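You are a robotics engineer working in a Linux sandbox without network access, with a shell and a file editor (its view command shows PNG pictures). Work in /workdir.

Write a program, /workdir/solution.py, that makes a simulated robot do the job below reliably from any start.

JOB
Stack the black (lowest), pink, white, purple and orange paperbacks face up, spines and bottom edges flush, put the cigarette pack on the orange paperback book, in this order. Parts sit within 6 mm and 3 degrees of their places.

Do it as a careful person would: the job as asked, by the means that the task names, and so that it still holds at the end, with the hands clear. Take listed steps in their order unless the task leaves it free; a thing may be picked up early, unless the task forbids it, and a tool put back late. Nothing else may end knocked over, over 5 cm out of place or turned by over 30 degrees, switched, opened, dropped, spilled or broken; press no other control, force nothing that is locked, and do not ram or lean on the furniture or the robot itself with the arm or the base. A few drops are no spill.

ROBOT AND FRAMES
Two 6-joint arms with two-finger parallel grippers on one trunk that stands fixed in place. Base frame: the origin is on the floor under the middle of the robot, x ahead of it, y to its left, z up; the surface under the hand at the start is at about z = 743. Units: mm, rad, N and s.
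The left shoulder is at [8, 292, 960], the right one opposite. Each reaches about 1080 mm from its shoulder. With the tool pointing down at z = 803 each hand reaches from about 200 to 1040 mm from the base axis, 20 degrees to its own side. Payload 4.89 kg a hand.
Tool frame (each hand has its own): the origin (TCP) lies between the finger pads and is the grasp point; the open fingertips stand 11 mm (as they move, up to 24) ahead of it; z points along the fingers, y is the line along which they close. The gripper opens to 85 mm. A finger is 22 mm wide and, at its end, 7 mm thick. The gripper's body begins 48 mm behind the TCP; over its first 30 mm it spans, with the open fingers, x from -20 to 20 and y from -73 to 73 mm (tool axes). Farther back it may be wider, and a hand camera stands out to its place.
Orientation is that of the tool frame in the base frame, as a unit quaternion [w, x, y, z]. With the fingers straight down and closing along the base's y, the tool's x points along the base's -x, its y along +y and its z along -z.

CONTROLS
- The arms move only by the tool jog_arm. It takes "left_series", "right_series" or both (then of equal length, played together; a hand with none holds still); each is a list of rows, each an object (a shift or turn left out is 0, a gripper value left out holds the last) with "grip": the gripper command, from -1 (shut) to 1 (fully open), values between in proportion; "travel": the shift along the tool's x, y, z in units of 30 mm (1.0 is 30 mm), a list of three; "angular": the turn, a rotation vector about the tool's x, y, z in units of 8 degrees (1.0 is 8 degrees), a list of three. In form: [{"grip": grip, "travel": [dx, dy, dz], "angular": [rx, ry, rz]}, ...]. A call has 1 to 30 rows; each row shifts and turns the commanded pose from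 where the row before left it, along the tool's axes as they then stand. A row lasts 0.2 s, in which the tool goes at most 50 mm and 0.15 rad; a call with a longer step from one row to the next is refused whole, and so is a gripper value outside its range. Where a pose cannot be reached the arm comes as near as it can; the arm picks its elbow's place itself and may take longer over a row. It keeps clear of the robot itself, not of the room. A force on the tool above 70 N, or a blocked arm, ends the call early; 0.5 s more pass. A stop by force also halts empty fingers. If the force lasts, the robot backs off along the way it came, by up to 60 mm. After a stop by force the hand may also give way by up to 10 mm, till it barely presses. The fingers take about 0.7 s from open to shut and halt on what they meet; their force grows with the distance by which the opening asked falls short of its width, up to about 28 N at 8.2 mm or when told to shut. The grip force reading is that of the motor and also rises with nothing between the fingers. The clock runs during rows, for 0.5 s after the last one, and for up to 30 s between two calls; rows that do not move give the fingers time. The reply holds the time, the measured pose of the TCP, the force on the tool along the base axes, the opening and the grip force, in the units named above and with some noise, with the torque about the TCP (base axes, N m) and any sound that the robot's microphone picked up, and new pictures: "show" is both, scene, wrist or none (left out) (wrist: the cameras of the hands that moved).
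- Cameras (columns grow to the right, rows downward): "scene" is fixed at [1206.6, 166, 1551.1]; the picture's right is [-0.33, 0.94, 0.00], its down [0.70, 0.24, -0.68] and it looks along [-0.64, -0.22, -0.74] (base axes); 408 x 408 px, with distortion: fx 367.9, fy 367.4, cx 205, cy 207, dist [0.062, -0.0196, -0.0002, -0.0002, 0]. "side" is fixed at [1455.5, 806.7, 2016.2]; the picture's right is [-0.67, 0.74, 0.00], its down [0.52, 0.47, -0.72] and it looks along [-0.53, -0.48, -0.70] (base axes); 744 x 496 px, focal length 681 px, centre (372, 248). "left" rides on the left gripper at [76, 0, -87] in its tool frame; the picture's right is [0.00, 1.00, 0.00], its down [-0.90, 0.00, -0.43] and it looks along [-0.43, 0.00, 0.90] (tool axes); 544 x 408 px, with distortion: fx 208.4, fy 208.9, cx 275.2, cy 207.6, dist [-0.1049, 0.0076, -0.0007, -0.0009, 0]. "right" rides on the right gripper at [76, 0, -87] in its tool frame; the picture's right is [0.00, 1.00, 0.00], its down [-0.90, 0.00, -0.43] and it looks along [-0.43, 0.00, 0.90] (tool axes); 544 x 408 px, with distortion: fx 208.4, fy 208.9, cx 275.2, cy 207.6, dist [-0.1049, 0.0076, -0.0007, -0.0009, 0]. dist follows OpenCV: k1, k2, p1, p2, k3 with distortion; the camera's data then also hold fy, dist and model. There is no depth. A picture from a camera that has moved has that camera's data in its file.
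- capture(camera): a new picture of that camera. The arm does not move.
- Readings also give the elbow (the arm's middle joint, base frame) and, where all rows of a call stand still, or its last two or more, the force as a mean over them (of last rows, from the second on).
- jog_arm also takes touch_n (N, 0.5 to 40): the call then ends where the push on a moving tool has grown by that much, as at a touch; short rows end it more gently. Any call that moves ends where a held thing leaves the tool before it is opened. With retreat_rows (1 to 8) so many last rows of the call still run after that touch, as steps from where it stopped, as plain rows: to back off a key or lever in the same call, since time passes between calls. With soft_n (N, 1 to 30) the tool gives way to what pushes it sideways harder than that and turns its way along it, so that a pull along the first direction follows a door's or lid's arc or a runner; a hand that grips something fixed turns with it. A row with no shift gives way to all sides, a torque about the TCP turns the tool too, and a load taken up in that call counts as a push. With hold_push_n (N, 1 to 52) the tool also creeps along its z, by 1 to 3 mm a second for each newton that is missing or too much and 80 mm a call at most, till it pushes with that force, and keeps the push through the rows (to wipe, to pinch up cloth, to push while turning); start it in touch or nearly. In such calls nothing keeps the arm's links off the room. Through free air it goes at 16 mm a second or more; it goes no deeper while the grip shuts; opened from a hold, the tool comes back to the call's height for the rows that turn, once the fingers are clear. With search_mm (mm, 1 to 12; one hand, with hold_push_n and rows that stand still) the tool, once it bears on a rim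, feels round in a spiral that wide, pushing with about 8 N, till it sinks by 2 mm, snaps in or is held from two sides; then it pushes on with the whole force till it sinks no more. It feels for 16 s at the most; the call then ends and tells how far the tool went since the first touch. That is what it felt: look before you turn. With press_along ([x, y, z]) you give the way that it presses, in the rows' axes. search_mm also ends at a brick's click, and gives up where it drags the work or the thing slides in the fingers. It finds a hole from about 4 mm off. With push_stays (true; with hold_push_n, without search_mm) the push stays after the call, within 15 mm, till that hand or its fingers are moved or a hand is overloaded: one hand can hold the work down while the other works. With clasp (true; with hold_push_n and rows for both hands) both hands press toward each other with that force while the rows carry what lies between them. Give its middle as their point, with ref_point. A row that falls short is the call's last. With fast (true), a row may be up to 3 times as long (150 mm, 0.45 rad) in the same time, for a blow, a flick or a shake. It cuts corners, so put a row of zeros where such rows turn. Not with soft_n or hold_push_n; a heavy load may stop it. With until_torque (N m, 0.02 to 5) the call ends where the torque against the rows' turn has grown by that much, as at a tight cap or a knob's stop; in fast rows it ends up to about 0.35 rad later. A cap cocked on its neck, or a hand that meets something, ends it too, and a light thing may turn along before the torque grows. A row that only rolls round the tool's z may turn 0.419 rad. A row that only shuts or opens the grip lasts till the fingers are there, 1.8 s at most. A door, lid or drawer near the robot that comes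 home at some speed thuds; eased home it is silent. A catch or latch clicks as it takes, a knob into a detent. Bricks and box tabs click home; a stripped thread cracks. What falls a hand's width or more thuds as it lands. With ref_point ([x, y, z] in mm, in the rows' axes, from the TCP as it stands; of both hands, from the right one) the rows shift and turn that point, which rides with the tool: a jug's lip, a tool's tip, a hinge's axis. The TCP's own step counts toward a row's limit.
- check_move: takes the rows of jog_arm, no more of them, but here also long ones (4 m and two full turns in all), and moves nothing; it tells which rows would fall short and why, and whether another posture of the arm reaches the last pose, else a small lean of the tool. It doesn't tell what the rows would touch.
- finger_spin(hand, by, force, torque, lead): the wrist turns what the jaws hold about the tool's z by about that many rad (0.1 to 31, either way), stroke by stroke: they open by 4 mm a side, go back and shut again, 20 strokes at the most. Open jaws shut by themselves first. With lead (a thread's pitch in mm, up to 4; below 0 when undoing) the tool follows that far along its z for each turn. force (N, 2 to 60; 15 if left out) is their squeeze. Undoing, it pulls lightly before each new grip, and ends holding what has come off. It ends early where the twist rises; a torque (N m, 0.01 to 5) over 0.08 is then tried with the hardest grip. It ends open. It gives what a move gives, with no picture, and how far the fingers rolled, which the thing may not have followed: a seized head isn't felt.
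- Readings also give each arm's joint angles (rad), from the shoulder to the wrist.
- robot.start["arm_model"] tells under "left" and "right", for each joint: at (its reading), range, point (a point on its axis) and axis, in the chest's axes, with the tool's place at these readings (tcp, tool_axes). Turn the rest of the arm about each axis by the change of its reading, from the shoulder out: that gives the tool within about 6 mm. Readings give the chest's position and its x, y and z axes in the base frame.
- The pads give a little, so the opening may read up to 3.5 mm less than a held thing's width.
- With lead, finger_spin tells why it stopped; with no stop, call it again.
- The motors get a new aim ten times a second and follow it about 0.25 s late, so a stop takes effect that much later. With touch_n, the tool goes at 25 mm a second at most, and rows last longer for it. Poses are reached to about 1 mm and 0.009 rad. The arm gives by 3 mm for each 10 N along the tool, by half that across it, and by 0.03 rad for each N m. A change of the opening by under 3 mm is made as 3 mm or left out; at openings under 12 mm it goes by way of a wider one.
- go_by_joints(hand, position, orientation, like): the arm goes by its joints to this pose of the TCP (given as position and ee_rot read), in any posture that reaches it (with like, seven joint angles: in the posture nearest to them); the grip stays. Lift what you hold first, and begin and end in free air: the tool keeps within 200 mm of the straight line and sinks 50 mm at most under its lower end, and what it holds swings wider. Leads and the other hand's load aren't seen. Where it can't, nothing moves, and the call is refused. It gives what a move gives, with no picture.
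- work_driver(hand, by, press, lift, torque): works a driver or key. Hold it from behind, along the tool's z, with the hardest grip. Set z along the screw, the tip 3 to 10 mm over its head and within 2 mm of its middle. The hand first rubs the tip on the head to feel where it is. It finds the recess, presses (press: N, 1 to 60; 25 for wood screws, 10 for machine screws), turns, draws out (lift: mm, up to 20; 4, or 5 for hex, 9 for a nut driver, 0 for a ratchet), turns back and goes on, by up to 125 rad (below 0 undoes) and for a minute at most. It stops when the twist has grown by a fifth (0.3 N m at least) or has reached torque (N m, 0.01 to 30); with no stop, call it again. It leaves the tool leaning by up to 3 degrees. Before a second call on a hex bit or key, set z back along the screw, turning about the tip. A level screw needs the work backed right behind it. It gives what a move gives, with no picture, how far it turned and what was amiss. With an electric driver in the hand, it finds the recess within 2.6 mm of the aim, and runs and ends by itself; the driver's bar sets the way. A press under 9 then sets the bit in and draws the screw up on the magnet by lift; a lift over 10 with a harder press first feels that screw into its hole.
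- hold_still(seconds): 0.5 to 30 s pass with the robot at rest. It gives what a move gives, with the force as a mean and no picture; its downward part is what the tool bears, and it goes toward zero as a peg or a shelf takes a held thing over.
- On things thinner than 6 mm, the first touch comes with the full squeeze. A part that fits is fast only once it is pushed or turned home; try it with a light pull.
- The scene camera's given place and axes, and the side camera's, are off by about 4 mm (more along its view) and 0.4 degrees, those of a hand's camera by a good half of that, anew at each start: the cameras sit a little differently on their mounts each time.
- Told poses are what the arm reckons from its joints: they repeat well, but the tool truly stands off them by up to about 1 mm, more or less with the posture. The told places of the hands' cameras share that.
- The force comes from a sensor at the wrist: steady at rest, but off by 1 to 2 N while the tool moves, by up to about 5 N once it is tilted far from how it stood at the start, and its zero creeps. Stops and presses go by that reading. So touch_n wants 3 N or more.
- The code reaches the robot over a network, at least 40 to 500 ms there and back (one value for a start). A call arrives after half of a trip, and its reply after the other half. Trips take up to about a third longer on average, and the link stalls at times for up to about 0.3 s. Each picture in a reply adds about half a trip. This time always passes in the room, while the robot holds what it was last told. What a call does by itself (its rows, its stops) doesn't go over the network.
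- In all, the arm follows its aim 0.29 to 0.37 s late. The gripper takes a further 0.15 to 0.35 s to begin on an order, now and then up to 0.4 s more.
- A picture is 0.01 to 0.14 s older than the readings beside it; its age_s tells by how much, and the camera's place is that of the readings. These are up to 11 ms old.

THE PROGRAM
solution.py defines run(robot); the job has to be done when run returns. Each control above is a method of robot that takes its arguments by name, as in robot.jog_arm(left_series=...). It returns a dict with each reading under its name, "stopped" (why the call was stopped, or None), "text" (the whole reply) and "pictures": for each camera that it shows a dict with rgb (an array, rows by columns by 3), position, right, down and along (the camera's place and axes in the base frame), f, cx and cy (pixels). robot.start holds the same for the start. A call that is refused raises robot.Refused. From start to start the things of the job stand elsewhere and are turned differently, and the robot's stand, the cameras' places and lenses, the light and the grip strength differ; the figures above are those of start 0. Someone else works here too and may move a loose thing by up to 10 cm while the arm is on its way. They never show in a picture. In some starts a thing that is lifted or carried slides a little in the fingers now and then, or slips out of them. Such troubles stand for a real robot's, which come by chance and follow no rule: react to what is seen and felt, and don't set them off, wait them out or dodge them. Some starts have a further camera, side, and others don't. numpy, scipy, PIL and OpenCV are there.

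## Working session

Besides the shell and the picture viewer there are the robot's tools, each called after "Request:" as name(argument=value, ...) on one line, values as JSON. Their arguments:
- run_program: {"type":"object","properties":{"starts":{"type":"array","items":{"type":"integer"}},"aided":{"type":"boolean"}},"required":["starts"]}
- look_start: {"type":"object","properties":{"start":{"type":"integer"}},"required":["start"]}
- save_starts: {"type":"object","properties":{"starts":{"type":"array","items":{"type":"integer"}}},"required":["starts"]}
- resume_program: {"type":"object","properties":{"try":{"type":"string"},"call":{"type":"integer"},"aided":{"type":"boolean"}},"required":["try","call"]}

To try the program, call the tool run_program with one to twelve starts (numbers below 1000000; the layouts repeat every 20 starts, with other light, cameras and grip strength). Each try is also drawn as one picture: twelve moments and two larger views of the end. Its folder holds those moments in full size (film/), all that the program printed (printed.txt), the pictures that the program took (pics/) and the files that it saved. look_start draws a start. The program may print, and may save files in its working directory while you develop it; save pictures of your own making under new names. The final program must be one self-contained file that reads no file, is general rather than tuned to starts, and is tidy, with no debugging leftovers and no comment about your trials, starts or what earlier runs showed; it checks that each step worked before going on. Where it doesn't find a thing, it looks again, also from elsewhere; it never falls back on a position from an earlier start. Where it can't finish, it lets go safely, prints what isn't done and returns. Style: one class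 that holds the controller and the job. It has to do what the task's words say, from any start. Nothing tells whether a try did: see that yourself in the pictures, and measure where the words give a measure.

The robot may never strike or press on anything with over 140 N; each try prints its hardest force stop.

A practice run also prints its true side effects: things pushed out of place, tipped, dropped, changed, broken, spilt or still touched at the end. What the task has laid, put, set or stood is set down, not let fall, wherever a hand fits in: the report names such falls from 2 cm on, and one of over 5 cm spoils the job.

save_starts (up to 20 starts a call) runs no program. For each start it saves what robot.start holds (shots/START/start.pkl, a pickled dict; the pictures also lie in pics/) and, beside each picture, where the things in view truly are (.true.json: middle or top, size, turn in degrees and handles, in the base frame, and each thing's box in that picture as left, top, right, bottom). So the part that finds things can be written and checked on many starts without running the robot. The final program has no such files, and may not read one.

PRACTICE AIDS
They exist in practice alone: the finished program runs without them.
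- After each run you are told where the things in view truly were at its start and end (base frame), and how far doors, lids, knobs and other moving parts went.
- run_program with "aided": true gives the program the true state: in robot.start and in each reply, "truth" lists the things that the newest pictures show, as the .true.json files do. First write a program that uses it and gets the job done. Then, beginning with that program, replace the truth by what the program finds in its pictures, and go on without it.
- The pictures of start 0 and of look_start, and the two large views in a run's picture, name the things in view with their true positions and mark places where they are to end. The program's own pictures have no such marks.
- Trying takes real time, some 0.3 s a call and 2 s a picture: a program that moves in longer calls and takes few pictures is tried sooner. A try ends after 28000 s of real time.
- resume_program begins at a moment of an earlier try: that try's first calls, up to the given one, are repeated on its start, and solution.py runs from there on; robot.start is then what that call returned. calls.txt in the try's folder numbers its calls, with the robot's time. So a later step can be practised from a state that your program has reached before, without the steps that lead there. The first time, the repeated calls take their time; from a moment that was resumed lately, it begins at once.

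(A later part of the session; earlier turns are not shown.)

View /tmp/ends.png

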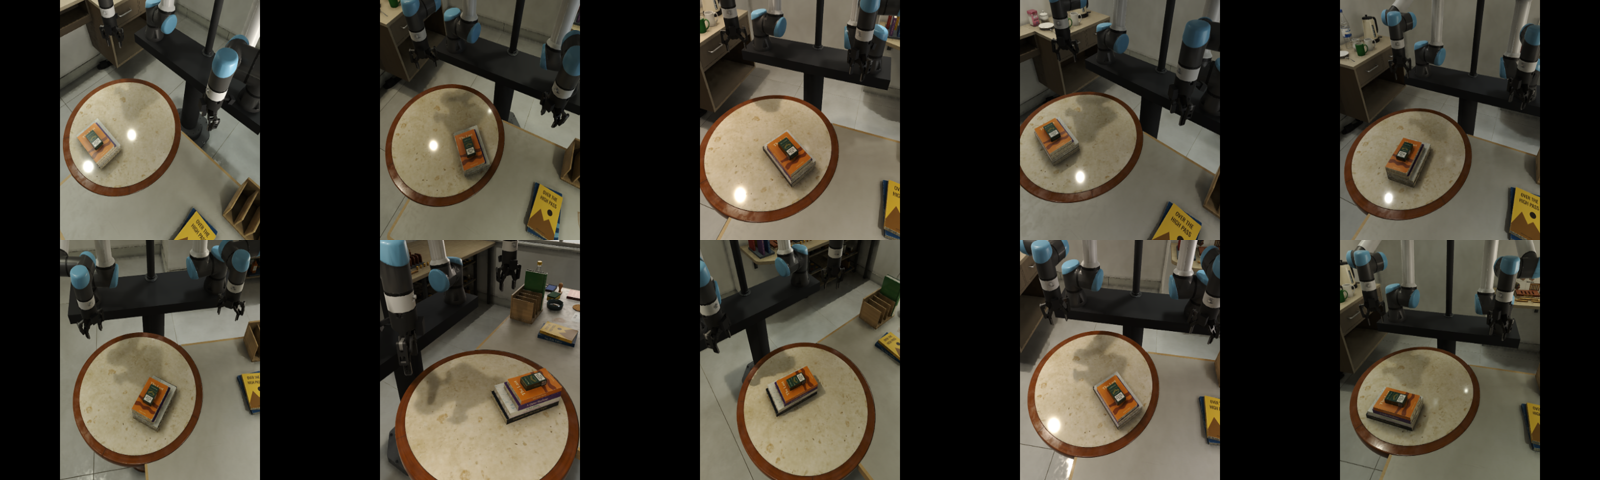

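```bash
cd /workdir && cmp solution.py dev/sol_041.py && echo identical && wc -l solution.py && python3 -c "import ast;ast.parse(open('solution.py').read());print('parses')" && grep -nE "open\(|pickle|truth|np\.load|imread|imwrite" solution.py; grep -nE "^(class|def) " solution.py
```

```text
identical
1561 solution.py
parses
134:def wrap(angle):
138:def unit(angle):
142:def turn_z(angle):
152:def axes_of(pose):
156:def on_face(pose, points):
161:def make_view(name, picture):
170:def in_camera(view, mount, points):
176:def sample(view, mount, points, image):
191:def face_grid(width, length, cell):
198:def blur(image, sigma):
202:def contrast(image, floor):
208:def make_model(name):
234:def search(model, view, mount, height, count=3):
255:def nudge(model, view, mount, pose, radius=30):
265:def match(model, view, mount, pose, radius):
287:def misfit(view, mount, pose, marks):
293:def fit(pose, sightings, slack):
304:def track(model, cameras, pose):
318:def coverage(model, sightings):
323:def discover(model, cameras, heights):
334:def calibrate(things):
359:def sightings_apart(model, cameras, pose):
366:def find_table(cameras):
387:def shifted(spots, along, across=0.0):
394:def boxes(spots, half_x, half_y):
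398:def outline(name, spots, margin=0.0):
402:def corners(name, spots):
407:def gap(first, second):
417:def room(box, others, height=0.0):
426:def without(layout, *names):
430:def depth_inside(area, points):
435:def work_area(table, layout):
444:def strain(margin, ample):
450:def flush(name, spots, below=BOOKS[0]):
457:def stack_level(name):
461:def reach_costs(distance):
465:def from_base(hand, points):
469:def easy_heading(hand, points):
475:def crossing_costs(hand, points):
480:def facing(name, spots, side, out=0.0):
485:def finger_room(places, opening, others, height):
491:def body_room(places, opening, others, level):
496:def camera_room(places, others, height):
500:def clasp_costs(name, spots, level, others):
515:def pinch_costs(spots, level, others):
524:def grip_costs(name, spots, level, others):
528:def free_spots(name, others, area):
536:def push_opening(name):
540:def push_postures(name):
548:def push_places(name, spots, side, quarter):
554:def push_lean(hand, places):
563:def push_costs(name, spots, side, others):
579:def push_ways(name, spots, side):
590:def sliding_costs(name, spots, layout, area, first):
609:def cheapest_apart(spots, costs, cell):
616:def push_field(name, layout, area, must_land=True):
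657:def route(name, layout, area, costs_from):
696:def site_judge(layout, area):
742:def goal_route(name, layout, area, goal):
758:def things_on(name, layout):
764:def park_route(name, layout, area, needed):
777:def drag_clear(name, layout, area):
799:def bring_nearer(layout, area):
819:def clearing_step(name, plan, layout, area, depth, thorough=False):
846:def next_step(name, layout, area, goal, parked=()):
865:def tool_axes(heading, lean):
869:def tips_ahead(opening):
874:def tip_stance(point, height, heading, lean=0.0, opening=85, edge=0.0):
880:def clasp_stances(centre, half, height):
886:def clasp_centre(spot, side):
890:def blend(starts, ends, shares):
902:def turned_short(change):
906:def carrying_way(start, end, half_x, half_y, others):
917:def spot_of(pose):
921:def offset(name, spot, other):
929:class BookStacker:
1560:def run(robot):
```

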